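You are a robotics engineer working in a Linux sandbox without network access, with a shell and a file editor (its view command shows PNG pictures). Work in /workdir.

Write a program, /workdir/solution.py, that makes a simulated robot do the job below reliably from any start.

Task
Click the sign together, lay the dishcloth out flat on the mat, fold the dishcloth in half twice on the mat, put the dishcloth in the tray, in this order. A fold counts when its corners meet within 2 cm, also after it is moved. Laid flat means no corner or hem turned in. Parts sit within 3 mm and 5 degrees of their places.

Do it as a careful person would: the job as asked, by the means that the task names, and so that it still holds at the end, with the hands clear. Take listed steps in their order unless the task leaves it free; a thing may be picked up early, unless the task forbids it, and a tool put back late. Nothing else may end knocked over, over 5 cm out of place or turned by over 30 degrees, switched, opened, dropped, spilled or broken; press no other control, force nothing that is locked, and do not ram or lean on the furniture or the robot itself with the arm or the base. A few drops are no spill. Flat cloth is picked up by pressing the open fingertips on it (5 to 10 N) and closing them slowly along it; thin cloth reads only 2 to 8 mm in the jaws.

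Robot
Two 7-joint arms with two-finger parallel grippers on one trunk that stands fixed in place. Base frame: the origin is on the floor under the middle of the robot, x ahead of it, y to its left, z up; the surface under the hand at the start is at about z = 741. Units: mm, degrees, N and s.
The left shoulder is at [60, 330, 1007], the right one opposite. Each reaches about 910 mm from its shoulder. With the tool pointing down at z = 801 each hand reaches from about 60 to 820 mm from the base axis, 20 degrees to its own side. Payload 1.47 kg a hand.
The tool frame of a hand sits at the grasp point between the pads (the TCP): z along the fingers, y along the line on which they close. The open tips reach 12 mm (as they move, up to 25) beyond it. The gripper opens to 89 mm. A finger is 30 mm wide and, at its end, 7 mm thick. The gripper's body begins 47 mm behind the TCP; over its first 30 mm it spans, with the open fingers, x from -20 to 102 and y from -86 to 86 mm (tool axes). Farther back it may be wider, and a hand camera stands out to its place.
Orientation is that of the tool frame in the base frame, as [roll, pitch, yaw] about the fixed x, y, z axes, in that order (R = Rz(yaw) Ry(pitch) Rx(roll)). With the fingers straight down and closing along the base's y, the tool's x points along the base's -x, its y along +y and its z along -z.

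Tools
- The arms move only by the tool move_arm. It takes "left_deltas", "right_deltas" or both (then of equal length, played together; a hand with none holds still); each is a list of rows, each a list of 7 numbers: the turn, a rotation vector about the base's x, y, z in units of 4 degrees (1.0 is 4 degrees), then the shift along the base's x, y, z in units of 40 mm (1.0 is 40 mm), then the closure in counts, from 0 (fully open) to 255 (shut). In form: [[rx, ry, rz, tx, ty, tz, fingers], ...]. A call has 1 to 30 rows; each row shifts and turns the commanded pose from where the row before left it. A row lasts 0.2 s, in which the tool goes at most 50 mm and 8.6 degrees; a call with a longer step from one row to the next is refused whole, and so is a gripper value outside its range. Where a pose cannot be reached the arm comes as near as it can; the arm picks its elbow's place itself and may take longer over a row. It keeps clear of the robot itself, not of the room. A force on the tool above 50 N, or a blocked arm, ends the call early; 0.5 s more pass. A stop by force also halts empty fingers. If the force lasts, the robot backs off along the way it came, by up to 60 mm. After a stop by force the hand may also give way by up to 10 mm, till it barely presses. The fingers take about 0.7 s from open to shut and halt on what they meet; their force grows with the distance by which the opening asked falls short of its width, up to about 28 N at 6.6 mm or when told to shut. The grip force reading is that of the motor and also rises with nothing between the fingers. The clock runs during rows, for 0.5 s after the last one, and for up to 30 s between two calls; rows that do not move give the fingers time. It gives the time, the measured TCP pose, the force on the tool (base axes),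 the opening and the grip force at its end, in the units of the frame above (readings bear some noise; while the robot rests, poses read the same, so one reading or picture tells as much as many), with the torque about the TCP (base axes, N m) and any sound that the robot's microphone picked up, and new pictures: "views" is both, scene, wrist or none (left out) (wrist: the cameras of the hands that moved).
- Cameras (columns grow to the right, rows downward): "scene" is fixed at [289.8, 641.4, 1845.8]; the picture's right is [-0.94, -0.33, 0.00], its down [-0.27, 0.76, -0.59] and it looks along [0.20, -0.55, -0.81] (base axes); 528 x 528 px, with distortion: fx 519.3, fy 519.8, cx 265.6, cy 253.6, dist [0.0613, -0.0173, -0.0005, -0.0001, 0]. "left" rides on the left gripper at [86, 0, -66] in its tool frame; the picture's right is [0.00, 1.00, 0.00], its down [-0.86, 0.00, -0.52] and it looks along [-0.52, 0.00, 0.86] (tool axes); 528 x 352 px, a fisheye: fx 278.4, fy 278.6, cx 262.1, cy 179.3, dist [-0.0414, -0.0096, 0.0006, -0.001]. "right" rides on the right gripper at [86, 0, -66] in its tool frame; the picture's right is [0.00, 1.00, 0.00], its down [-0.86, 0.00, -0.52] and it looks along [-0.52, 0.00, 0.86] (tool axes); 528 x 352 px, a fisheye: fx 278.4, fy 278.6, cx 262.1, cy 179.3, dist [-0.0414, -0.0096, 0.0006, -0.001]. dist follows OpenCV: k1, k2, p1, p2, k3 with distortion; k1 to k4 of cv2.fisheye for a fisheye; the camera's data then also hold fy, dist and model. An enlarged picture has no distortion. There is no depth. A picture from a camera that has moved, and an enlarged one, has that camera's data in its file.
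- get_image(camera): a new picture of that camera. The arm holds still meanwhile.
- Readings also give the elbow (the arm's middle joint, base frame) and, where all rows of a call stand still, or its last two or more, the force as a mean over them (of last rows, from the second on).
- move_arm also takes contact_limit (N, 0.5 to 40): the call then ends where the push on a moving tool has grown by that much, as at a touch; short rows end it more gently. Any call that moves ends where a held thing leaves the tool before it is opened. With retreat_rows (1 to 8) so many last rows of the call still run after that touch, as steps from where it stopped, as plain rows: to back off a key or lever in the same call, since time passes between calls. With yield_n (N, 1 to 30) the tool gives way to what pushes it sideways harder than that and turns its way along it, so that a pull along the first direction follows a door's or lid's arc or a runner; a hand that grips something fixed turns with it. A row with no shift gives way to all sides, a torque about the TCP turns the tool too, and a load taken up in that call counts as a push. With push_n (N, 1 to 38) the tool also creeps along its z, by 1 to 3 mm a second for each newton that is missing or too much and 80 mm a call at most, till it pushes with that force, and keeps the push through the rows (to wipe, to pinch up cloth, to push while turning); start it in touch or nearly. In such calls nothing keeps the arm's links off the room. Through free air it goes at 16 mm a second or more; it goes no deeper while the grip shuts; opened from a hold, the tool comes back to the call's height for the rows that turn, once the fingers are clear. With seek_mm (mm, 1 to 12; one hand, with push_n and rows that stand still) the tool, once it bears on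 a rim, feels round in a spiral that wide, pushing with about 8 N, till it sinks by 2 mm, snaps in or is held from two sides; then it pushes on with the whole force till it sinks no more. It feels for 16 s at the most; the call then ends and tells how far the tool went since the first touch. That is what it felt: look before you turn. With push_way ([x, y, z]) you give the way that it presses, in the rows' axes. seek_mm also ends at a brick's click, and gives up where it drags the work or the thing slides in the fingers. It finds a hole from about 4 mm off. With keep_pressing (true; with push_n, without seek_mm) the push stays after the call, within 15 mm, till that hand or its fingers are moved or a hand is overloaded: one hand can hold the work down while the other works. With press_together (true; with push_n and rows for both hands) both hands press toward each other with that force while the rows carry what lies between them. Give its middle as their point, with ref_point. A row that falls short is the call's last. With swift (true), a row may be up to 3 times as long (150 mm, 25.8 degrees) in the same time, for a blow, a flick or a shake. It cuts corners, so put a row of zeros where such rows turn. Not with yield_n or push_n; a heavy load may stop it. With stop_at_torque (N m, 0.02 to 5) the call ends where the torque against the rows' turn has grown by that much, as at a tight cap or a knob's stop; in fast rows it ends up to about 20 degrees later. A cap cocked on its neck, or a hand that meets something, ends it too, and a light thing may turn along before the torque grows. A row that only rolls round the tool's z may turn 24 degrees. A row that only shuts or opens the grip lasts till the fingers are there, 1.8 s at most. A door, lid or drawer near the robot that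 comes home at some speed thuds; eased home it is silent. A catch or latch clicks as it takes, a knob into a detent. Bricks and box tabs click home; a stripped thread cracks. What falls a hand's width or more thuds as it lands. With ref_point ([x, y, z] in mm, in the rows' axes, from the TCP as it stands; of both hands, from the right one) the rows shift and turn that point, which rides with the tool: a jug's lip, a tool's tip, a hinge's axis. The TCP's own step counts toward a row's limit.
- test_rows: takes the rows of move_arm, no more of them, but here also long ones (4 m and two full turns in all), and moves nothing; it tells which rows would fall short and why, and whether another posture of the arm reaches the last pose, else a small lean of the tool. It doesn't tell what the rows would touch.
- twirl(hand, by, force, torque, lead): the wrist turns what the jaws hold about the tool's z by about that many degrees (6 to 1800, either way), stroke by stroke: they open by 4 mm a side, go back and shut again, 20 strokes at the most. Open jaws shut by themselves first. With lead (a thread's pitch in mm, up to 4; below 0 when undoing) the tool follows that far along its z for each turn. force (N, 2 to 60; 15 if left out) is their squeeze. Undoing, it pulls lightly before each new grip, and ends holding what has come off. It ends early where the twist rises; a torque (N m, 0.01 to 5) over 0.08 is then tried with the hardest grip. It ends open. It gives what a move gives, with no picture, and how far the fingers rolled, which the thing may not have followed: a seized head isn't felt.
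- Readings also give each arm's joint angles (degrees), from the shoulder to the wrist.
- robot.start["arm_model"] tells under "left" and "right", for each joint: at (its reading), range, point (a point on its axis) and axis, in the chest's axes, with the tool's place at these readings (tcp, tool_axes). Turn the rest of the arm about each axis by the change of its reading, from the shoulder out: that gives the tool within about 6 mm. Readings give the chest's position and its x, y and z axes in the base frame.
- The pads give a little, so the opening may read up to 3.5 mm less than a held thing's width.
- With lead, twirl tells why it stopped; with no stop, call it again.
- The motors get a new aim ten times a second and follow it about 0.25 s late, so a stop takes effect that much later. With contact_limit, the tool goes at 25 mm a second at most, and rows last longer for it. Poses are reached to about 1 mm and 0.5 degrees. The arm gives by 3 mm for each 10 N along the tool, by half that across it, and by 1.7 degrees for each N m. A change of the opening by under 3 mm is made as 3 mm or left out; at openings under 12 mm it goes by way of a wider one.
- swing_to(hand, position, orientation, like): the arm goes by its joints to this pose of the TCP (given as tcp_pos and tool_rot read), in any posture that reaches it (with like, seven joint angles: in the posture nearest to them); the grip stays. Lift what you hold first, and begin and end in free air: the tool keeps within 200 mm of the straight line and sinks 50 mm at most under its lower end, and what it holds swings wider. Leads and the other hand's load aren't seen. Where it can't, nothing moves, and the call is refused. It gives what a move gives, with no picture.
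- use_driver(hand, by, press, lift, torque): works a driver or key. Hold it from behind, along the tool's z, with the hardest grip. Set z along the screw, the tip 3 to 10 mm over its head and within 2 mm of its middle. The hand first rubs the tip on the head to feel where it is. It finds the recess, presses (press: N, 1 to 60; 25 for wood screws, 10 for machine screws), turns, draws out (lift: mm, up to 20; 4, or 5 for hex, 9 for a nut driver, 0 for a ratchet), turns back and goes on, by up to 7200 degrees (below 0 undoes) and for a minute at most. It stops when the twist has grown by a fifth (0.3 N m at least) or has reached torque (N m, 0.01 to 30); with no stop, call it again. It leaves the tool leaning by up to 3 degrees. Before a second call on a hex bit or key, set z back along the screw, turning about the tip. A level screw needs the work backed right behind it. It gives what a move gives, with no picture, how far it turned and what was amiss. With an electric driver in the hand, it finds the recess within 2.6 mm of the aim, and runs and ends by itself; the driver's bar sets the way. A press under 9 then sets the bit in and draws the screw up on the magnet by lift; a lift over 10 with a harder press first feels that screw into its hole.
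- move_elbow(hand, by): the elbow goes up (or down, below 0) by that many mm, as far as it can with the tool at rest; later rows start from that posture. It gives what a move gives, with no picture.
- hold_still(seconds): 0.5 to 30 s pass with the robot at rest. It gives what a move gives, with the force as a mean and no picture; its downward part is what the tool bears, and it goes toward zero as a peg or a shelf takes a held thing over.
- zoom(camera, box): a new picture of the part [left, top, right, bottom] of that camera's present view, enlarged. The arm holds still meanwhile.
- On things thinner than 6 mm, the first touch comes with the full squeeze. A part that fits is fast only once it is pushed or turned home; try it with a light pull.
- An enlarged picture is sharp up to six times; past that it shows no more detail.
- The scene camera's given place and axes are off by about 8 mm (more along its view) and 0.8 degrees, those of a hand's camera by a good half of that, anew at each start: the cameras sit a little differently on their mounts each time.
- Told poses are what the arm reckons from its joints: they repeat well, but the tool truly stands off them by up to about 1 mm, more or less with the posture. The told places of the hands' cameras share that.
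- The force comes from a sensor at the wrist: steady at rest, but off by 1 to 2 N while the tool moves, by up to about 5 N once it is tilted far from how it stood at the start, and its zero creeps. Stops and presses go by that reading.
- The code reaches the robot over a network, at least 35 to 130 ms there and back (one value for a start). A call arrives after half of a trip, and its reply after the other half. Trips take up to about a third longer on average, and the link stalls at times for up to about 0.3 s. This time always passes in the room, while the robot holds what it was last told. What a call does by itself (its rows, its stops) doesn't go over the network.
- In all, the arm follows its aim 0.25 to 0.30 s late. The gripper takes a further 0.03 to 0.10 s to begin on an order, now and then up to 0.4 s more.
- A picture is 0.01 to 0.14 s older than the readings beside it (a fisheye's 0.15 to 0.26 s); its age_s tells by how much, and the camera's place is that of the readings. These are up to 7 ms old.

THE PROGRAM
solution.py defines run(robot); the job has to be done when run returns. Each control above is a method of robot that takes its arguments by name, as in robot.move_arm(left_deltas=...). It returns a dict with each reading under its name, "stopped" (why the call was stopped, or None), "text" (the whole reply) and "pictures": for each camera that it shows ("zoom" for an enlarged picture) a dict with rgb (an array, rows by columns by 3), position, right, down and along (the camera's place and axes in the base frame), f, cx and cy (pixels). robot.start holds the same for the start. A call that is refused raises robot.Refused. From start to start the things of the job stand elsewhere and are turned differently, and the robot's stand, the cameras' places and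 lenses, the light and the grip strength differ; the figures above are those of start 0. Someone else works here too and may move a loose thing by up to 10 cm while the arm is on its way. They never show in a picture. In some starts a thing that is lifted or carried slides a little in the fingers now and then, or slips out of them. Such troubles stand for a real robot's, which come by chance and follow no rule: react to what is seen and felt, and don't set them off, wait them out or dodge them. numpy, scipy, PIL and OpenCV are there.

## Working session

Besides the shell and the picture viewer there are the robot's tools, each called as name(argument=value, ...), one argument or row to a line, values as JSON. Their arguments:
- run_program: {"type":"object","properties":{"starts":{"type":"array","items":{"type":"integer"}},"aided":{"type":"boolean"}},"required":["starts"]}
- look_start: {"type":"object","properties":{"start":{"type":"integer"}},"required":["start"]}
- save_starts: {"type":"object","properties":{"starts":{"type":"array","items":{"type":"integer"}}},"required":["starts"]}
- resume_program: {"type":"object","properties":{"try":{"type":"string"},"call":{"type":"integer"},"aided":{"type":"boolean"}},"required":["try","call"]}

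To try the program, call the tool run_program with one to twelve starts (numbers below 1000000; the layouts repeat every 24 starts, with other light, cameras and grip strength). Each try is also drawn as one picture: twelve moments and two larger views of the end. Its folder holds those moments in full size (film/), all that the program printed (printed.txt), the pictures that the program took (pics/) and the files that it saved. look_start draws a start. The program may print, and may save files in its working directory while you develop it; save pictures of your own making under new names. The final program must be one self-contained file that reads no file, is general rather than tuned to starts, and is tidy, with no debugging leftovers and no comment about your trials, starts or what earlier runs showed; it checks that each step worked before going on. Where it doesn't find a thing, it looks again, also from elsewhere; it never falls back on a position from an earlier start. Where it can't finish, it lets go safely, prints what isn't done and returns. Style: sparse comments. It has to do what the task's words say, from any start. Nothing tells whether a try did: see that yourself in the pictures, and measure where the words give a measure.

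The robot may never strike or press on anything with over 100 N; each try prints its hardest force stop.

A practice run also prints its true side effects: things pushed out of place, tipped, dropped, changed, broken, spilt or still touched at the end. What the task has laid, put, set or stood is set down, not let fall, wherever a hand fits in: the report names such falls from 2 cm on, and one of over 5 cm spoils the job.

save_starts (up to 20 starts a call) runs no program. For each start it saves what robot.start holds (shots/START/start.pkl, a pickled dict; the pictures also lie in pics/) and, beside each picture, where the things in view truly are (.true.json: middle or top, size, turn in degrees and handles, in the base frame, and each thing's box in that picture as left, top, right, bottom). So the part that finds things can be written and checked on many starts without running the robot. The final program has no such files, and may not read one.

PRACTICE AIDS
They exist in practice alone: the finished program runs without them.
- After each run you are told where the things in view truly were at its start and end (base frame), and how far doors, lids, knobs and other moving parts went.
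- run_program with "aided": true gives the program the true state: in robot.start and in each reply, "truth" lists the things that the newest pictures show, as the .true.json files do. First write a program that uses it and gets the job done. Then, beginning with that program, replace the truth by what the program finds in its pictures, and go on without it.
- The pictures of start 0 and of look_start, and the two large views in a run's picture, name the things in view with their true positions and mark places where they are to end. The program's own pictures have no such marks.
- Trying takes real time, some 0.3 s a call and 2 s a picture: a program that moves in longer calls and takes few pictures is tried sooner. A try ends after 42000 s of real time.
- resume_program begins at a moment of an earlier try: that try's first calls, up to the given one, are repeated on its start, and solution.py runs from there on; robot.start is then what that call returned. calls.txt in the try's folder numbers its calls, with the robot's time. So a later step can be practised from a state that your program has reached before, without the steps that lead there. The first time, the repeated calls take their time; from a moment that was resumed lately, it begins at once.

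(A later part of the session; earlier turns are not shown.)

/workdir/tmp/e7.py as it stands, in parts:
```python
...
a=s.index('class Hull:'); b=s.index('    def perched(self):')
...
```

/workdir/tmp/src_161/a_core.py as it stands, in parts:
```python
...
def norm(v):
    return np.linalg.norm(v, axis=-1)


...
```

run_program(
  starts=[205,206,207,208,209,210,211,212,213,214,215,216],
  aided=false,
)

```text
start 205: the program ran to its end; ended at 870 s after 540 calls; force stops 0; side effects: none; picture: runs/161_start205/film.png
truly, at the start (base frame, mm): card frame middle [709.0, -202.0, 768.0], turned -128.0 degrees; offer card middle [615.0, 224.0, 778.0], turned -64.0 degrees; header clip middle [546.0, 405.0, 755.0], turned 57.0 degrees; sign post middle [599.0, -66.0, 775.0], turned -109.0 degrees; sign post middle [591.0, -142.0, 749.0], turned -141.0 degrees; dishcloth middle [373.0, 349.0, 742.0], its own corners [[221.0, 549.0, 741.0], [165.0, 282.0, 697.0], [521.0, 160.0, 742.0], [585.0, 426.0, 751.0]], 100% lying open; mat top [390.0, -50.0, 741.0], turned -90.0 degrees; show tray top [501.0, -437.0, 744.0], turned -84.0 degrees; sign foot middle [615.0, 50.0, 752.0], turned -90.0 degrees; card block middle [613.0, 223.0, 750.0], turned -64.0 degrees; tray middle [501.0, -437.0, 771.0], turned -84.0 degrees; leaflet middle [774.0, 87.0, 873.0], turned -91.0 degrees
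truly, at the end (base frame, mm): card frame middle [615.0, 50.0, 842.0], turned -90.0 degrees; offer card middle [615.0, 50.0, 860.0], turned -90.0 degrees; header clip middle [615.0, 50.0, 895.0], turned -89.0 degrees; sign post middle [615.0, 18.0, 790.0], turned -94.0 degrees; sign post middle [615.0, 82.0, 790.0], turned 152.0 degrees; dishcloth middle [437.0, -428.0, 751.0], its own corners [[491.0, -330.0, 764.0], [490.0, -331.0, 759.0], [488.0, -326.0, 760.0], [492.0, -328.0, 756.0]], 26% lying open; mat top [390.0, -50.0, 741.0], turned -90.0 degrees; show tray top [501.0, -437.0, 744.0], turned -84.0 degrees; tray middle [501.0, -437.0, 771.0], turned -84.0 degrees
Done.

start 206: the program ran to its end; ended at 1138 s after 704 calls; force stops 0; side effects: none; picture: runs/161_start206/film.png
truly, at the start (base frame, mm): card frame middle [751.0, -263.0, 768.0], turned -141.0 degrees; offer card middle [763.0, 161.0, 778.0], turned -71.0 degrees; header clip middle [779.0, 326.0, 755.0], turned -79.0 degrees; sign post middle [690.0, 205.0, 749.0], turned -34.0 degrees; sign post middle [721.0, -60.0, 749.0], turned 54.0 degrees; dishcloth middle [510.0, 308.0, 739.0], its own corners [[378.0, 523.0, 741.0], [322.0, 264.0, 675.0], [637.0, 106.0, 742.0], [741.0, 358.0, 741.0]], 100% lying open; mat top [540.0, -50.0, 741.0], turned -90.0 degrees; show tray top [629.0, -493.0, 744.0], turned -84.0 degrees; tray middle [629.0, -493.0, 771.0], turned -84.0 degrees
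truly, at the end (base frame, mm): card frame middle [764.0, 50.0, 842.0], turned 90.0 degrees; offer card middle [764.0, 49.0, 860.0], turned -90.0 degrees; header clip middle [762.0, 49.0, 895.0], turned -89.0 degrees; sign post middle [764.0, 18.0, 790.0], turned 160.0 degrees; sign post middle [764.0, 82.0, 790.0], turned -163.0 degrees; dishcloth middle [558.0, -487.0, 750.0], its own corners [[609.0, -390.0, 764.0], [607.0, -386.0, 759.0], [613.0, -385.0, 757.0], [614.0, -390.0, 748.0]], 26% lying open; mat top [540.0, -50.0, 741.0], turned -90.0 degrees; show tray top [629.0, -493.0, 744.0], turned -84.0 degrees; tray middle [629.0, -493.0, 771.0], turned -84.0 degrees
Done.

start 207: the program ran to its end; ended at 805 s after 497 calls; force stops 0; side effects: none; picture: runs/161_start207/film.png
truly, at the start (base frame, mm): card frame middle [660.0, -177.0, 768.0], turned -77.0 degrees; offer card middle [705.0, 235.0, 778.0], turned -63.0 degrees; header clip middle [572.0, 276.0, 756.0], turned 87.0 degrees; sign post middle [616.0, 240.0, 749.0], turned 106.0 degrees; sign post middle [681.0, -8.0, 749.0], turned -111.0 degrees; dishcloth middle [481.0, 402.0, 741.0], its own corners [[234.0, 454.0, 741.0], [347.0, 196.0, 742.0], [717.0, 353.0, 741.0], [604.0, 610.0, 741.0]], 100% lying open; mat top [440.0, 0.0, 741.0], turned -90.0 degrees; show tray top [496.0, -449.0, 744.0], turned -103.0 degrees; sign foot middle [665.0, 100.0, 752.0], turned -90.0 degrees; tray middle [496.0, -449.0, 771.0], turned -103.0 degrees
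truly, at the end (base frame, mm): card frame middle [665.0, 100.0, 842.0], turned -90.0 degrees; offer card middle [664.0, 100.0, 860.0], turned -90.0 degrees; header clip middle [664.0, 101.0, 895.0], turned 91.0 degrees; sign post middle [665.0, 68.0, 790.0], turned 167.0 degrees; sign post middle [665.0, 132.0, 790.0], turned -180.0 degrees; dishcloth middle [423.0, -417.0, 752.0], its own corners [[495.0, -335.0, 762.0], [491.0, -334.0, 764.0], [493.0, -333.0, 763.0], [495.0, -335.0, 759.0]], 25% lying open; mat top [440.0, 0.0, 741.0], turned -90.0 degrees; show tray top [496.0, -449.0, 744.0], turned -103.0 degrees; tray middle [496.0, -449.0, 771.0], turned -103.0 degrees
Trying again: the clip has been moved.
Done.

start 208: the program ran to its end; ended at 975 s after 592 calls; force stops 0; side effects: none; picture: runs/161_start208/film.png
truly, at the start (base frame, mm): card frame middle [685.0, -271.0, 768.0], turned 109.0 degrees; offer card middle [735.0, 154.0, 778.0], turned -93.0 degrees; header clip middle [654.0, 177.0, 755.0], turned -109.0 degrees; sign post middle [696.0, -180.0, 749.0], turned 25.0 degrees; sign post middle [771.0, -290.0, 749.0], turned -121.0 degrees; dishcloth middle [474.0, 249.0, 742.0], its own corners [[279.0, 408.0, 740.0], [264.0, 128.0, 729.0], [661.0, 114.0, 754.0], [680.0, 375.0, 741.0]], 100% lying open; mat top [490.0, -100.0, 741.0], turned -90.0 degrees; show tray top [609.0, -524.0, 744.0], turned -99.0 degrees; tray middle [609.0, -524.0, 771.0], turned -99.0 degrees; card block middle [734.0, 154.0, 750.0], turned -93.0 degrees
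truly, at the end (base frame, mm): card frame middle [715.0, 0.0, 842.0], turned -90.0 degrees; offer card middle [714.0, -1.0, 860.0], turned -90.0 degrees; header clip middle [713.0, 0.0, 895.0], turned -90.0 degrees; sign post middle [715.0, -32.0, 790.0], turned -162.0 degrees; sign post middle [715.0, 32.0, 790.0], turned -74.0 degrees; dishcloth middle [539.0, -501.0, 751.0], its own corners [[597.0, -410.0, 769.0], [590.0, -406.0, 767.0], [595.0, -406.0, 766.0], [598.0, -410.0, 758.0]], 27% lying open; mat top [490.0, -100.0, 741.0], turned -90.0 degrees; show tray top [609.0, -524.0, 744.0], turned -99.0 degrees; tray middle [609.0, -524.0, 771.0], turned -99.0 degrees
Done.

start 209: the program ran to its end; ended at 796 s after 490 calls; force stops 0; side effects: none; picture: runs/161_start209/film.png
truly, at the start (base frame, mm): card frame middle [640.0, -146.0, 769.0], turned -168.0 degrees; offer card middle [687.0, 216.0, 778.0], turned -70.0 degrees; header clip middle [717.0, 326.0, 755.0], turned -90.0 degrees; sign post middle [650.0, -49.0, 749.0], turned 162.0 degrees; sign post middle [723.0, -103.0, 749.0], turned -98.0 degrees; dishcloth middle [384.0, 328.0, 736.0], its own corners [[231.0, 485.0, 689.0], [228.0, 206.0, 674.0], [569.0, 178.0, 742.0], [584.0, 459.0, 741.0]], 92% lying open; mat top [440.0, 0.0, 741.0], turned -90.0 degrees; show tray top [495.0, -425.0, 744.0], turned -99.0 degrees; tray middle [495.0, -425.0, 771.0], turned -99.0 degrees; card block middle [686.0, 215.0, 750.0], turned -70.0 degrees; sign foot middle [665.0, 100.0, 752.0], turned -90.0 degrees
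truly, at the end (base frame, mm): card frame middle [665.0, 100.0, 842.0], turned -90.0 degrees; offer card middle [664.0, 100.0, 860.0], turned -90.0 degrees; header clip middle [663.0, 99.0, 895.0], turned -90.0 degrees; sign post middle [665.0, 68.0, 790.0], turned -150.0 degrees; sign post middle [665.0, 132.0, 790.0], turned -150.0 degrees; dishcloth middle [422.0, -408.0, 750.0], its own corners [[503.0, -336.0, 751.0], [497.0, -322.0, 753.0], [497.0, -317.0, 752.0], [494.0, -320.0, 745.0]], 27% lying open; mat top [440.0, 0.0, 741.0], turned -90.0 degrees; show tray top [495.0, -425.0, 744.0], turned -99.0 degrees; tray middle [495.0, -425.0, 771.0], turned -99.0 degrees
Done.

start 210: the program ran to its end; ended at 848 s after 498 calls; force stops 0; side effects: none; picture: runs/161_start210/film.png
truly, at the start (base frame, mm): card frame middle [701.0, 24.0, 768.0], turned 112.0 degrees; offer card middle [765.0, 291.0, 778.0], turned -102.0 degrees; header clip middle [727.0, 407.0, 755.0], turned -135.0 degrees; sign post middle [688.0, 312.0, 749.0], turned -3.0 degrees; sign post middle [674.0, -82.0, 750.0], turned 31.0 degrees; dishcloth middle [455.0, 448.0, 739.0], its own corners [[269.0, 574.0, 696.0], [268.0, 294.0, 726.0], [664.0, 328.0, 741.0], [637.0, 608.0, 741.0]], 100% lying open; mat top [490.0, 50.0, 741.0], turned -90.0 degrees; show tray top [561.0, -386.0, 744.0], turned -88.0 degrees; tray middle [561.0, -386.0, 771.0], turned -88.0 degrees; sign foot middle [715.0, 150.0, 752.0], turned -90.0 degrees; card block middle [763.0, 292.0, 750.0], turned -102.0 degrees
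truly, at the end (base frame, mm): card frame middle [715.0, 150.0, 842.0], turned 90.0 degrees; offer card middle [714.0, 151.0, 860.0], turned 90.0 degrees; header clip middle [713.0, 151.0, 895.0], turned 90.0 degrees; sign post middle [715.0, 118.0, 790.0], turned -48.0 degrees; sign post middle [715.0, 182.0, 790.0], turned 170.0 degrees; dishcloth middle [510.0, -377.0, 750.0], its own corners [[569.0, -285.0, 755.0], [564.0, -278.0, 758.0], [567.0, -276.0, 758.0], [569.0, -279.0, 752.0]], 26% lying open; mat top [490.0, 50.0, 741.0], turned -90.0 degrees; show tray top [561.0, -386.0, 744.0], turned -88.0 degrees; tray middle [561.0, -386.0, 771.0], turned -88.0 degrees
Done.

start 211: the program ran to its end; ended at 932 s after 554 calls; force stops 0; side effects: none; picture: runs/161_start211/film.png
truly, at the start (base frame, mm): card frame middle [669.0, -75.0, 768.0], turned -85.0 degrees; offer card middle [709.0, 313.0, 778.0], turned -87.0 degrees; header clip middle [718.0, 443.0, 755.0], turned -23.0 degrees; sign post middle [704.0, 47.0, 749.0], turned 46.0 degrees; sign post middle [780.0, -97.0, 749.0], turned -25.0 degrees; dishcloth middle [473.0, 459.0, 740.0], its own corners [[259.0, 562.0, 708.0], [298.0, 286.0, 741.0], [694.0, 361.0, 741.0], [638.0, 637.0, 741.0]], 100% lying open; mat top [490.0, 50.0, 741.0], turned -90.0 degrees; show tray top [551.0, -321.0, 744.0], turned -99.0 degrees; tray middle [551.0, -321.0, 771.0], turned -99.0 degrees
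truly, at the end (base frame, mm): card frame middle [715.0, 150.0, 842.0], turned -91.0 degrees; offer card middle [715.0, 150.0, 860.0], turned -91.0 degrees; header clip middle [714.0, 151.0, 895.0], turned -91.0 degrees; sign post middle [715.0, 182.0, 790.0], turned 177.0 degrees; sign post middle [715.0, 118.0, 790.0], turned 178.0 degrees; dishcloth middle [480.0, -295.0, 751.0], its own corners [[551.0, -210.0, 765.0], [550.0, -210.0, 762.0], [551.0, -208.0, 762.0], [553.0, -211.0, 756.0]], 26% lying open; mat top [490.0, 50.0, 741.0], turned -90.0 degrees; show tray top [551.0, -321.0, 744.0], turned -99.0 degrees; tray middle [551.0, -321.0, 771.0], turned -99.0 degrees
Done.

start 212: the program ran to its end; ended at 1004 s after 597 calls; force stops 0; side effects: none; picture: runs/161_start212/film.png
truly, at the start (base frame, mm): card frame middle [681.0, -186.0, 768.0], turned -6.0 degrees; offer card middle [641.0, 204.0, 778.0], turned -94.0 degrees; header clip middle [622.0, 384.0, 755.0], turned 91.0 degrees; sign post middle [790.0, -135.0, 749.0], turned 11.0 degrees; sign post middle [662.0, -80.0, 749.0], turned 113.0 degrees; dishcloth middle [410.0, 331.0, 740.0], its own corners [[216.0, 466.0, 708.0], [216.0, 185.0, 727.0], [615.0, 202.0, 741.0], [599.0, 483.0, 741.0]], 100% lying open; mat top [440.0, -50.0, 741.0], turned -90.0 degrees; show tray top [522.0, -482.0, 744.0], turned -93.0 degrees; card block middle [639.0, 204.0, 750.0], turned -94.0 degrees; sign foot middle [665.0, 50.0, 752.0], turned -90.0 degrees; tray middle [522.0, -482.0, 771.0], turned -93.0 degrees
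truly, at the end (base frame, mm): card frame middle [665.0, 50.0, 842.0], turned 90.0 degrees; offer card middle [665.0, 49.0, 860.0], turned -90.0 degrees; header clip middle [666.0, 50.0, 895.0], turned -90.0 degrees; sign post middle [665.0, 18.0, 790.0], turned -180.0 degrees; sign post middle [665.0, 82.0, 790.0], turned -140.0 degrees; dishcloth middle [444.0, -467.0, 751.0], its own corners [[517.0, -379.0, 758.0], [507.0, -375.0, 758.0], [508.0, -371.0, 758.0], [509.0, -374.0, 753.0]], 26% lying open; mat top [440.0, -50.0, 741.0], turned -90.0 degrees; show tray top [522.0, -482.0, 744.0], turned -93.0 degrees; tray middle [522.0, -482.0, 771.0], turned -93.0 degrees
Trying again: the foot has been moved.
Done.

start 213: the program ran to its end; ended at 847 s after 511 calls; force stops 0; side effects: none; picture: runs/161_start213/film.png
truly, at the start (base frame, mm): card frame middle [787.0, -276.0, 768.0], turned 92.0 degrees; offer card middle [685.0, 184.0, 778.0], turned -116.0 degrees; header clip middle [790.0, 311.0, 755.0], turned -82.0 degrees; sign post middle [626.0, -139.0, 749.0], turned 47.0 degrees; sign post middle [629.0, -279.0, 749.0], turned -42.0 degrees; dishcloth middle [414.0, 388.0, 740.0], its own corners [[208.0, 456.0, 683.0], [266.0, 192.0, 741.0], [646.0, 324.0, 741.0], [550.0, 588.0, 741.0]], 100% lying open; mat top [440.0, -50.0, 741.0], turned -90.0 degrees; show tray top [554.0, -489.0, 744.0], turned -91.0 degrees; sign foot middle [665.0, 50.0, 752.0], turned -90.0 degrees; card block middle [683.0, 184.0, 750.0], turned -116.0 degrees; tray middle [554.0, -489.0, 771.0], turned -91.0 degrees
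truly, at the end (base frame, mm): card frame middle [664.0, 50.0, 842.0], turned 90.0 degrees; offer card middle [664.0, 50.0, 860.0], turned 90.0 degrees; header clip middle [663.0, 51.0, 895.0], turned -90.0 degrees; sign post middle [665.0, 18.0, 790.0], turned -139.0 degrees; sign post middle [664.0, 82.0, 790.0], turned -162.0 degrees; dishcloth middle [484.0, -477.0, 750.0], its own corners [[540.0, -384.0, 761.0], [537.0, -380.0, 758.0], [545.0, -379.0, 757.0], [546.0, -381.0, 752.0]], 26% lying open; mat top [440.0, -50.0, 741.0], turned -90.0 degrees; show tray top [554.0, -489.0, 744.0], turned -91.0 degrees; tray middle [554.0, -489.0, 771.0], turned -91.0 degrees
Done.

start 214: the program ran to its end; ended at 820 s after 514 calls; force stops 0; side effects: none; picture: runs/161_start214/film.png
truly, at the start (base frame, mm): card frame middle [702.0, -204.0, 768.0], turned -170.0 degrees; offer card middle [639.0, 301.0, 778.0], turned -62.0 degrees; header clip middle [679.0, 409.0, 755.0], turned 107.0 degrees; sign post middle [761.0, -99.0, 749.0], turned -139.0 degrees; sign post middle [645.0, -81.0, 749.0], turned -127.0 degrees; dishcloth middle [405.0, 338.0, 739.0], its own corners [[227.0, 515.0, 731.0], [223.0, 237.0, 686.0], [576.0, 168.0, 742.0], [620.0, 446.0, 741.0]], 100% lying open; mat top [440.0, 0.0, 741.0], turned -90.0 degrees; show tray top [540.0, -423.0, 744.0], turned -98.0 degrees; card block middle [637.0, 301.0, 750.0], turned -62.0 degrees; sign foot middle [665.0, 100.0, 752.0], turned -90.0 degrees; tray middle [540.0, -423.0, 771.0], turned -98.0 degrees; leaflet middle [835.0, 168.0, 873.0], turned -90.0 degrees
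truly, at the end (base frame, mm): card frame middle [665.0, 100.0, 842.0], turned -90.0 degrees; offer card middle [666.0, 101.0, 860.0], turned -90.0 degrees; header clip middle [667.0, 101.0, 895.0], turned 90.0 degrees; sign post middle [665.0, 132.0, 790.0], turned -139.0 degrees; sign post middle [665.0, 68.0, 790.0], turned -151.0 degrees; dishcloth middle [465.0, -404.0, 751.0], its own corners [[533.0, -316.0, 761.0], [524.0, -310.0, 762.0], [527.0, -308.0, 762.0], [528.0, -311.0, 756.0]], 27% lying open; mat top [440.0, 0.0, 741.0], turned -90.0 degrees; show tray top [540.0, -423.0, 744.0], turned -98.0 degrees; tray middle [540.0, -423.0, 771.0], turned -98.0 degrees
Done.

start 215: the program ran to its end; ended at 1075 s after 654 calls; force stops 0; side effects: none; picture: runs/161_start215/film.png
truly, at the start (base frame, mm): card frame middle [769.0, -265.0, 768.0], turned -172.0 degrees; offer card middle [757.0, 193.0, 778.0], turned -61.0 degrees; header clip middle [639.0, 404.0, 755.0], turned -21.0 degrees; sign post middle [698.0, -104.0, 749.0], turned 169.0 degrees; sign post middle [768.0, 85.0, 749.0], turned 62.0 degrees; dishcloth middle [460.0, 263.0, 740.0], its own corners [[267.0, 393.0, 703.0], [269.0, 113.0, 731.0], [666.0, 141.0, 741.0], [633.0, 399.0, 772.0]], 100% lying open; mat top [490.0, -50.0, 741.0], turned -90.0 degrees; show tray top [537.0, -486.0, 744.0], turned -103.0 degrees; tray middle [537.0, -486.0, 771.0], turned -103.0 degrees
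truly, at the end (base frame, mm): card frame middle [715.0, 50.0, 842.0], turned -90.0 degrees; offer card middle [716.0, 51.0, 860.0], turned -90.0 degrees; header clip middle [717.0, 50.0, 895.0], turned 90.0 degrees; sign post middle [715.0, 18.0, 790.0], turned -114.0 degrees; sign post middle [715.0, 82.0, 790.0], turned 160.0 degrees; dishcloth middle [468.0, -457.0, 750.0], its own corners [[541.0, -372.0, 764.0], [535.0, -370.0, 764.0], [540.0, -372.0, 762.0], [542.0, -374.0, 758.0]], 26% lying open; mat top [490.0, -50.0, 741.0], turned -90.0 degrees; show tray top [537.0, -486.0, 744.0], turned -103.0 degrees; tray middle [537.0, -486.0, 771.0], turned -103.0 degrees
Trying again: the right arm was stopped: stopped (right hand): the held thing left the tool; the commanded pose is now the measured one.
Trying again: the post slipped out of the fingers.
Trying again: the right arm was stopped: stopped (right hand): the held thing left the tool; the commanded pose is now the measured one.
Trying again: the post slipped out of the fingers.
Done.

start 216: the program ran to its end; ended at 1188 s after 739 calls; force stops 0; side effects: none; picture: runs/161_start216/film.png
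truly, at the start (base frame, mm): card frame middle [678.0, -317.0, 769.0], turned -164.0 degrees; offer card middle [693.0, 149.0, 778.0], turned -87.0 degrees; header clip middle [689.0, 272.0, 755.0], turned 82.0 degrees; sign post middle [685.0, -209.0, 749.0], turned 176.0 degrees; sign post middle [670.0, -111.0, 749.0], turned 98.0 degrees; dishcloth middle [458.0, 253.0, 739.0], its own corners [[316.0, 462.0, 741.0], [273.0, 199.0, 674.0], [592.0, 52.0, 742.0], [691.0, 315.0, 741.0]], 100% lying open; mat top [490.0, -100.0, 741.0], turned -90.0 degrees; show tray top [545.0, -543.0, 744.0], turned -80.0 degrees
truly, at the end (base frame, mm): card frame middle [717.0, 0.0, 842.0], turned -92.0 degrees; offer card middle [717.0, 1.0, 860.0], turned -91.0 degrees; header clip middle [716.0, 0.0, 895.0], turned 89.0 degrees; sign post middle [718.0, 31.0, 790.0], turned -146.0 degrees; sign post middle [716.0, -33.0, 790.0], turned -142.0 degrees; dishcloth middle [564.0, -531.0, 750.0], its own corners [[614.0, -434.0, 759.0], [606.0, -427.0, 758.0], [605.0, -422.0, 760.0], [608.0, -426.0, 753.0]], 27% lying open; mat top [490.0, -100.0, 741.0], turned -90.0 degrees; show tray top [545.0, -543.0, 744.0], turned -80.0 degrees; tray middle [545.0, -543.0, 771.0], turned -80.0 degrees
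Trying again: the post meets something above its seat.
Trying again: the left arm was stopped: stopped (left hand): the held thing left the tool; the commanded pose is now the measured one.
Trying again: the frame slipped out of the fingers.
Trying again: the right arm was stopped: stopped (right hand): the held thing left the tool; the commanded pose is now the measured one.
Trying again: the frame slipped out of the fingers.
Done.
```

```bash
cd /workdir; ls runs/161_start209; cat > tmp/judge.py <<'P'
import sys,glob,re,itertools,numpy as np,os
for d in sorted(glob.glob('/workdir/runs/%s_start*'%sys.argv[1])):
    print(d.split('/')[-1], os.listdir(d))
    break
P
python3 tmp/judge.py 161; python3 - <<'P'
import numpy as np, itertools
C={205:[[491.0, -330.0, 764.0], [490.0, -331.0, 759.0], [488.0, -326.0, 760.0], [492.0, -328.0, 756.0]],
206:[[609.0, -390.0, 764.0], [607.0, -386.0, 759.0], [613.0, -385.0, 757.0], [614.0, -390.0, 748.0]],
207:[[495.0, -335.0, 762.0], [491.0, -334.0, 764.0], [493.0, -333.0, 763.0], [495.0, -335.0, 759.0]],
208:[[597.0, -410.0, 769.0], [590.0, -406.0, 767.0], [595.0, -406.0, 766.0], [598.0, -410.0, 758.0]],
209:[[503.0, -336.0, 751.0], [497.0, -322.0, 753.0], [497.0, -317.0, 752.0], [494.0, -320.0, 745.0]],
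210:[[569.0, -285.0, 755.0], [564.0, -278.0, 758.0], [567.0, -276.0, 758.0], [569.0, -279.0, 752.0]],
211:[[551.0, -210.0, 765.0], [550.0, -210.0, 762.0], [551.0, -208.0, 762.0], [553.0, -211.0, 756.0]],
212:[[517.0, -379.0, 758.0], [507.0, -375.0, 758.0], [508.0, -371.0, 758.0], [509.0, -374.0, 753.0]],
213:[[540.0, -384.0, 761.0], [537.0, -380.0, 758.0], [545.0, -379.0, 757.0], [546.0, -381.0, 752.0]],
214:[[533.0, -316.0, 761.0], [524.0, -310.0, 762.0], [527.0, -308.0, 762.0], [528.0, -311.0, 756.0]],
215:[[541.0, -372.0, 764.0], [535.0, -370.0, 764.0], [540.0, -372.0, 762.0], [542.0, -374.0, 758.0]],
216:[[614.0, -434.0, 759.0], [606.0, -427.0, 758.0], [605.0, -422.0, 760.0], [608.0, -426.0, 753.0]]}
for k,c in C.items():
    c=np.array(c); print(k, round(max(np.linalg.norm(a-b) for a,b in itertools.combinations(c,2)),1))
P
```

```text
calls.txt
film
film.png
pics
printed.txt
solution.py
161_start205 ['film', 'calls.txt', 'solution.py', 'printed.txt', 'pics', 'film.png']
205 8.3
206 16.8
207 6.5
208 12.7
209 19.9
210 9.7
211 9.3
212 12.0
213 11.2
214 10.9
215 10.0
216 15.0
```

View /workdir/runs/161_start209/film.png

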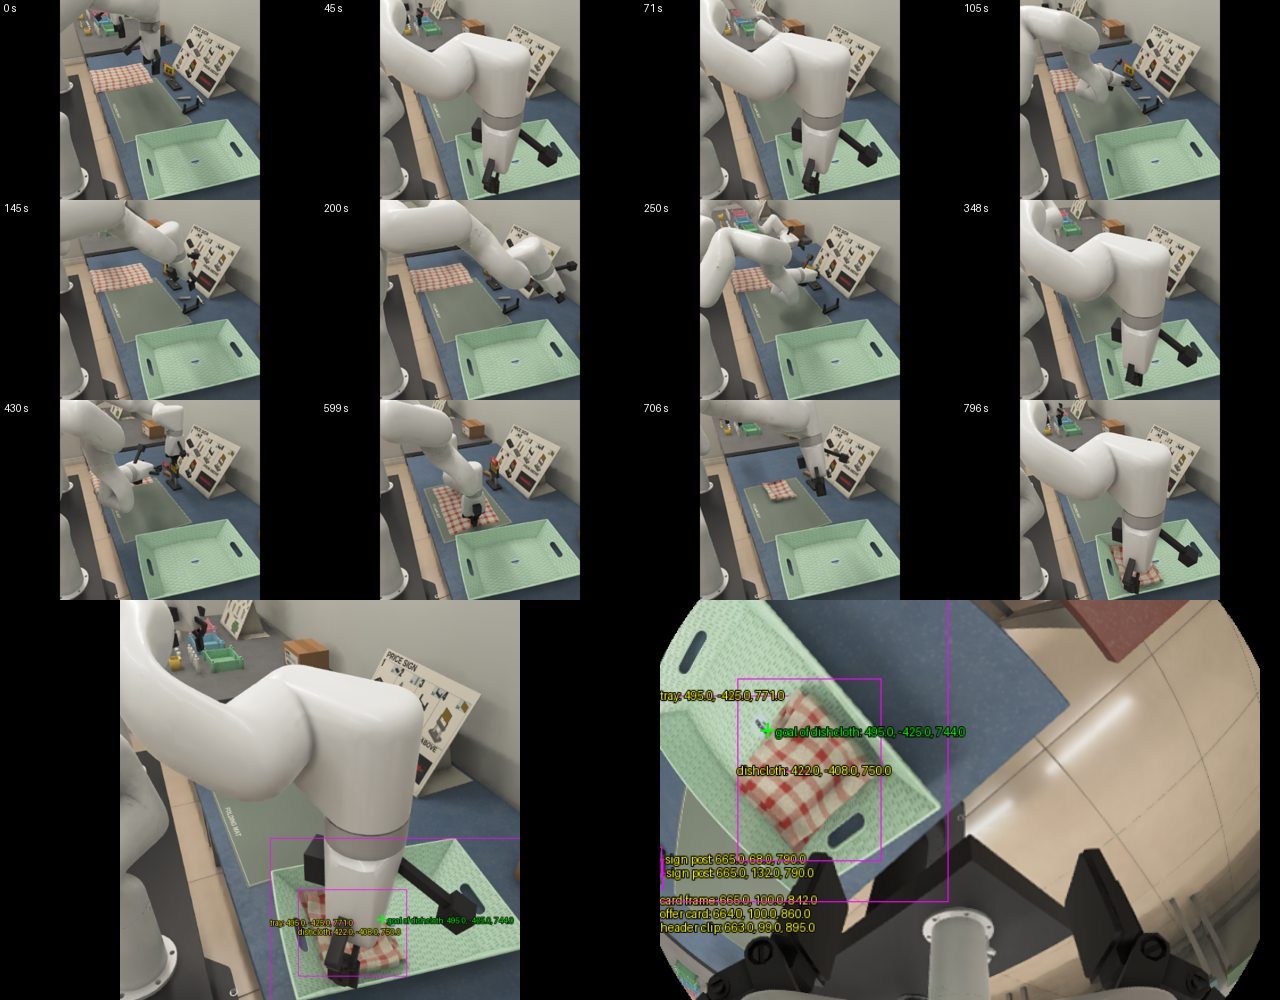

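```bash
cd /workdir && ls runs/161_start209/pics | grep png | tail -22; tail -150 runs/161_start209/calls.txt | grep -nE "get_image|zoom" | cut -c1-100; cat pk.sh; sed -n 400,403p runs/161_start209/calls.txt | cut -c1-200
```

```text
359_zoom.png
360_zoom.png
361_zoom.png
362_zoom.png
390_zoom.png
394_left.png
400_right.png
415_left.png
421_right.png
424_right.png
427_right.png
449_left.png
454_right.png
470_left.png
480_right.png
483_right.png
488_left.png
493_right.png
511_left.png
517_right.png
537_right.png
540_right.png
7:346 510.6 s zoom
11:350 516.2 s get_image
17:356 526.0 s get_image
31:370 558.2 s get_image
36:375 566.8 s get_image
39:378 571.5 s get_image
42:381 575.3 s get_image
63:402 621.8 s get_image
68:407 630.2 s get_image
83:422 663.0 s get_image
92:431 681.8 s get_image
95:434 685.6 s get_image
100:439 694.5 s get_image
105:444 703.7 s get_image
122:461 737.4 s get_image
127:466 747.2 s get_image
146:485 789.8 s get_image
149:488 793.0 s get_image
#!/bin/bash
# pk.sh cols glob... : last matching picture(s) of each run
cd /workdir; rm -f tmp/a.png; python3 - "$@" <<'P'
import sys,glob,cv2,numpy as np
exec(open('tmp/lib.py').read().split('def save')[1].split('def closeups')[0].join(['def save','']))
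cols,W,sl,pat=int(sys.argv[1]),int(sys.argv[2]),sys.argv[3],sys.argv[4]; ims=[]
for d in sys.argv[5:]:
    for f in eval('sorted(glob.glob(d+"/pics/"+pat))[%s]'%sl):
        im=np.uint8(255*(cv2.imread(f)[...,::-1]/255)**.8).copy(); cv2.putText(im,d.split('start')[-1]+' '+f.split('/')[-1][:-4],(5,22),0,.7,(255,0,255),2); ims.append(im)
save('a.png',ims,cols,W)
P
400 620.3 s swing_to
401 621.7 s hold_still
402 621.8 s get_image
403 625.0 s swing_to
```

```bash
cd /workdir && cat > tmp/fv.py <<'P'
import sys,glob,cv2,numpy as np
run,idx,out=sys.argv[1],[int(i) for i in sys.argv[2].split(',')],sys.argv[3]
ims=[]
for d in sorted(glob.glob('/workdir/runs/%s_start*'%run)):
    fs=sorted(f for f in glob.glob(d+'/pics/*.png') if 'zoom' not in f and 'scene' not in f)
    for i in idx:
        im=cv2.imread(fs[i])[:300,64:464]; im=np.uint8(255*(im/255)**.8).copy()
        cv2.putText(im,d.split('start')[-1]+' '+fs[i].split('/')[-1][:-4],(5,18),0,.55,(255,0,255),2); ims.append(im)
while len(ims)%4: ims.append(ims[0]*0)
cv2.imwrite(out,np.vstack([np.hstack(ims[i:i+4]) for i in range(0,len(ims),4)]))
P
rm -f tmp/a.png tmp/b.png tmp/c.png; python3 tmp/fv.py 161 -15 tmp/a.png; python3 tmp/fv.py 161 -3 tmp/b.png; python3 tmp/fv.py 161 -2 tmp/c.png
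```

```text
(no output)
```

View /workdir/tmp/a.png

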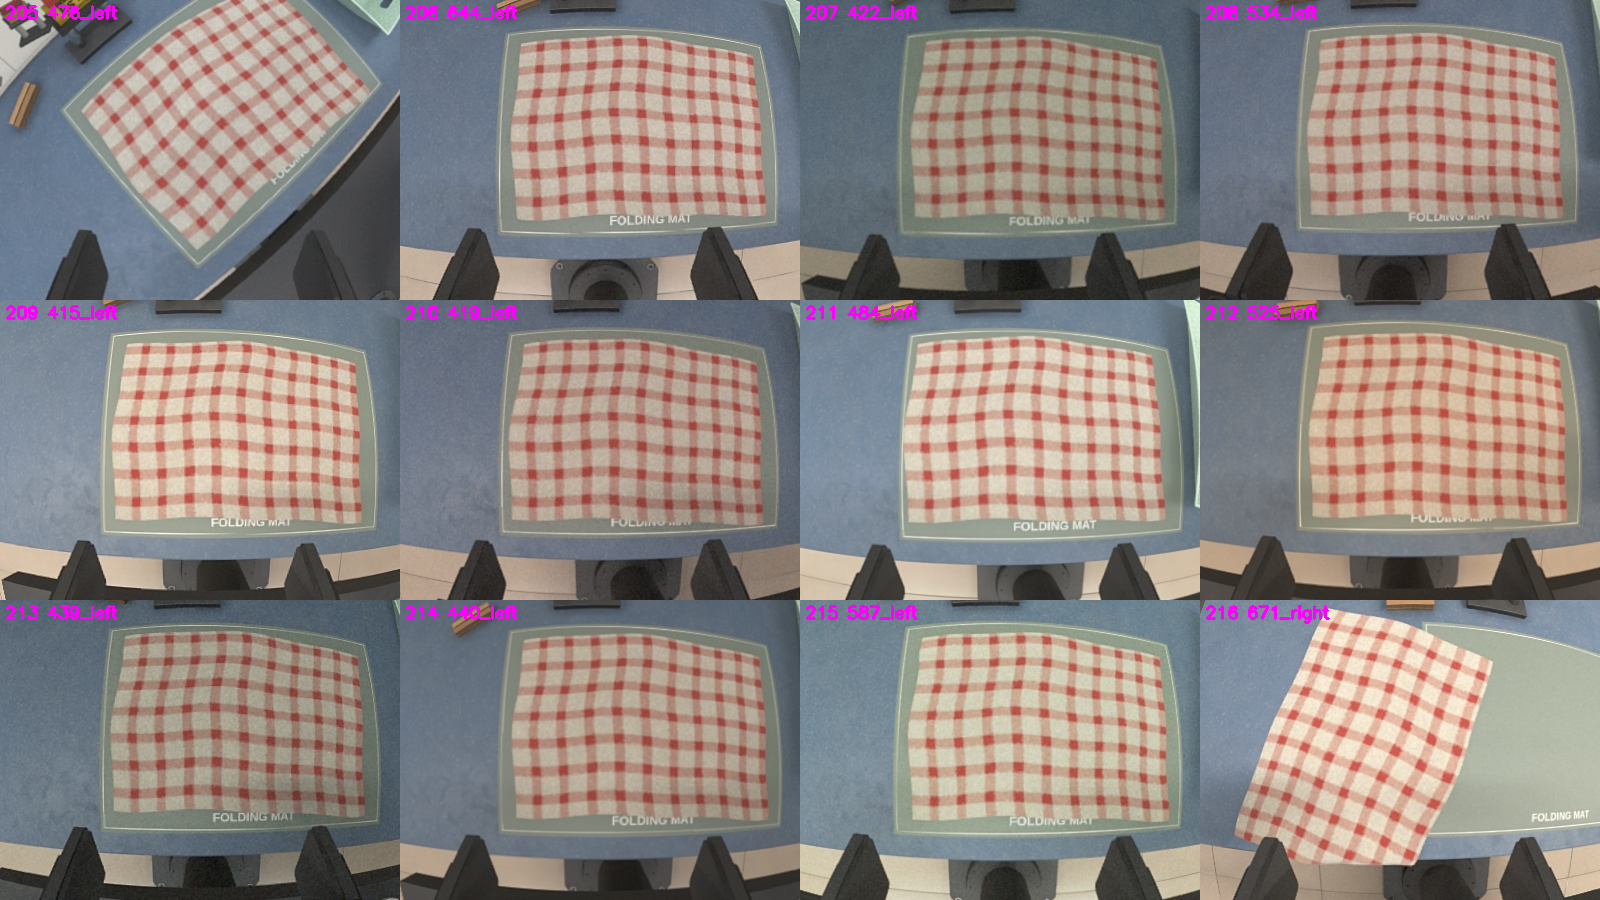

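```bash
cd /workdir && rm -f tmp/a.png && ./pk.sh 4 1400 "-24:" "*t.png" runs/161_start216 >/dev/null; python3 - <<'P'
import cv2,glob,numpy as np
fs=sorted(glob.glob('/workdir/runs/161_start216/pics/*t.png'))[-14:-2]
ims=[]
for f in fs:
    im=cv2.resize(cv2.imread(f),(352,235)); cv2.putText(im,f.split('/')[-1][:-4],(5,18),0,.55,(255,0,255),2); ims.append(im)
cv2.imwrite('/workdir/tmp/a.png',np.vstack([np.hstack(ims[i:i+4]) for i in range(0,12,4)]))
P
```

```text
(no output)
```

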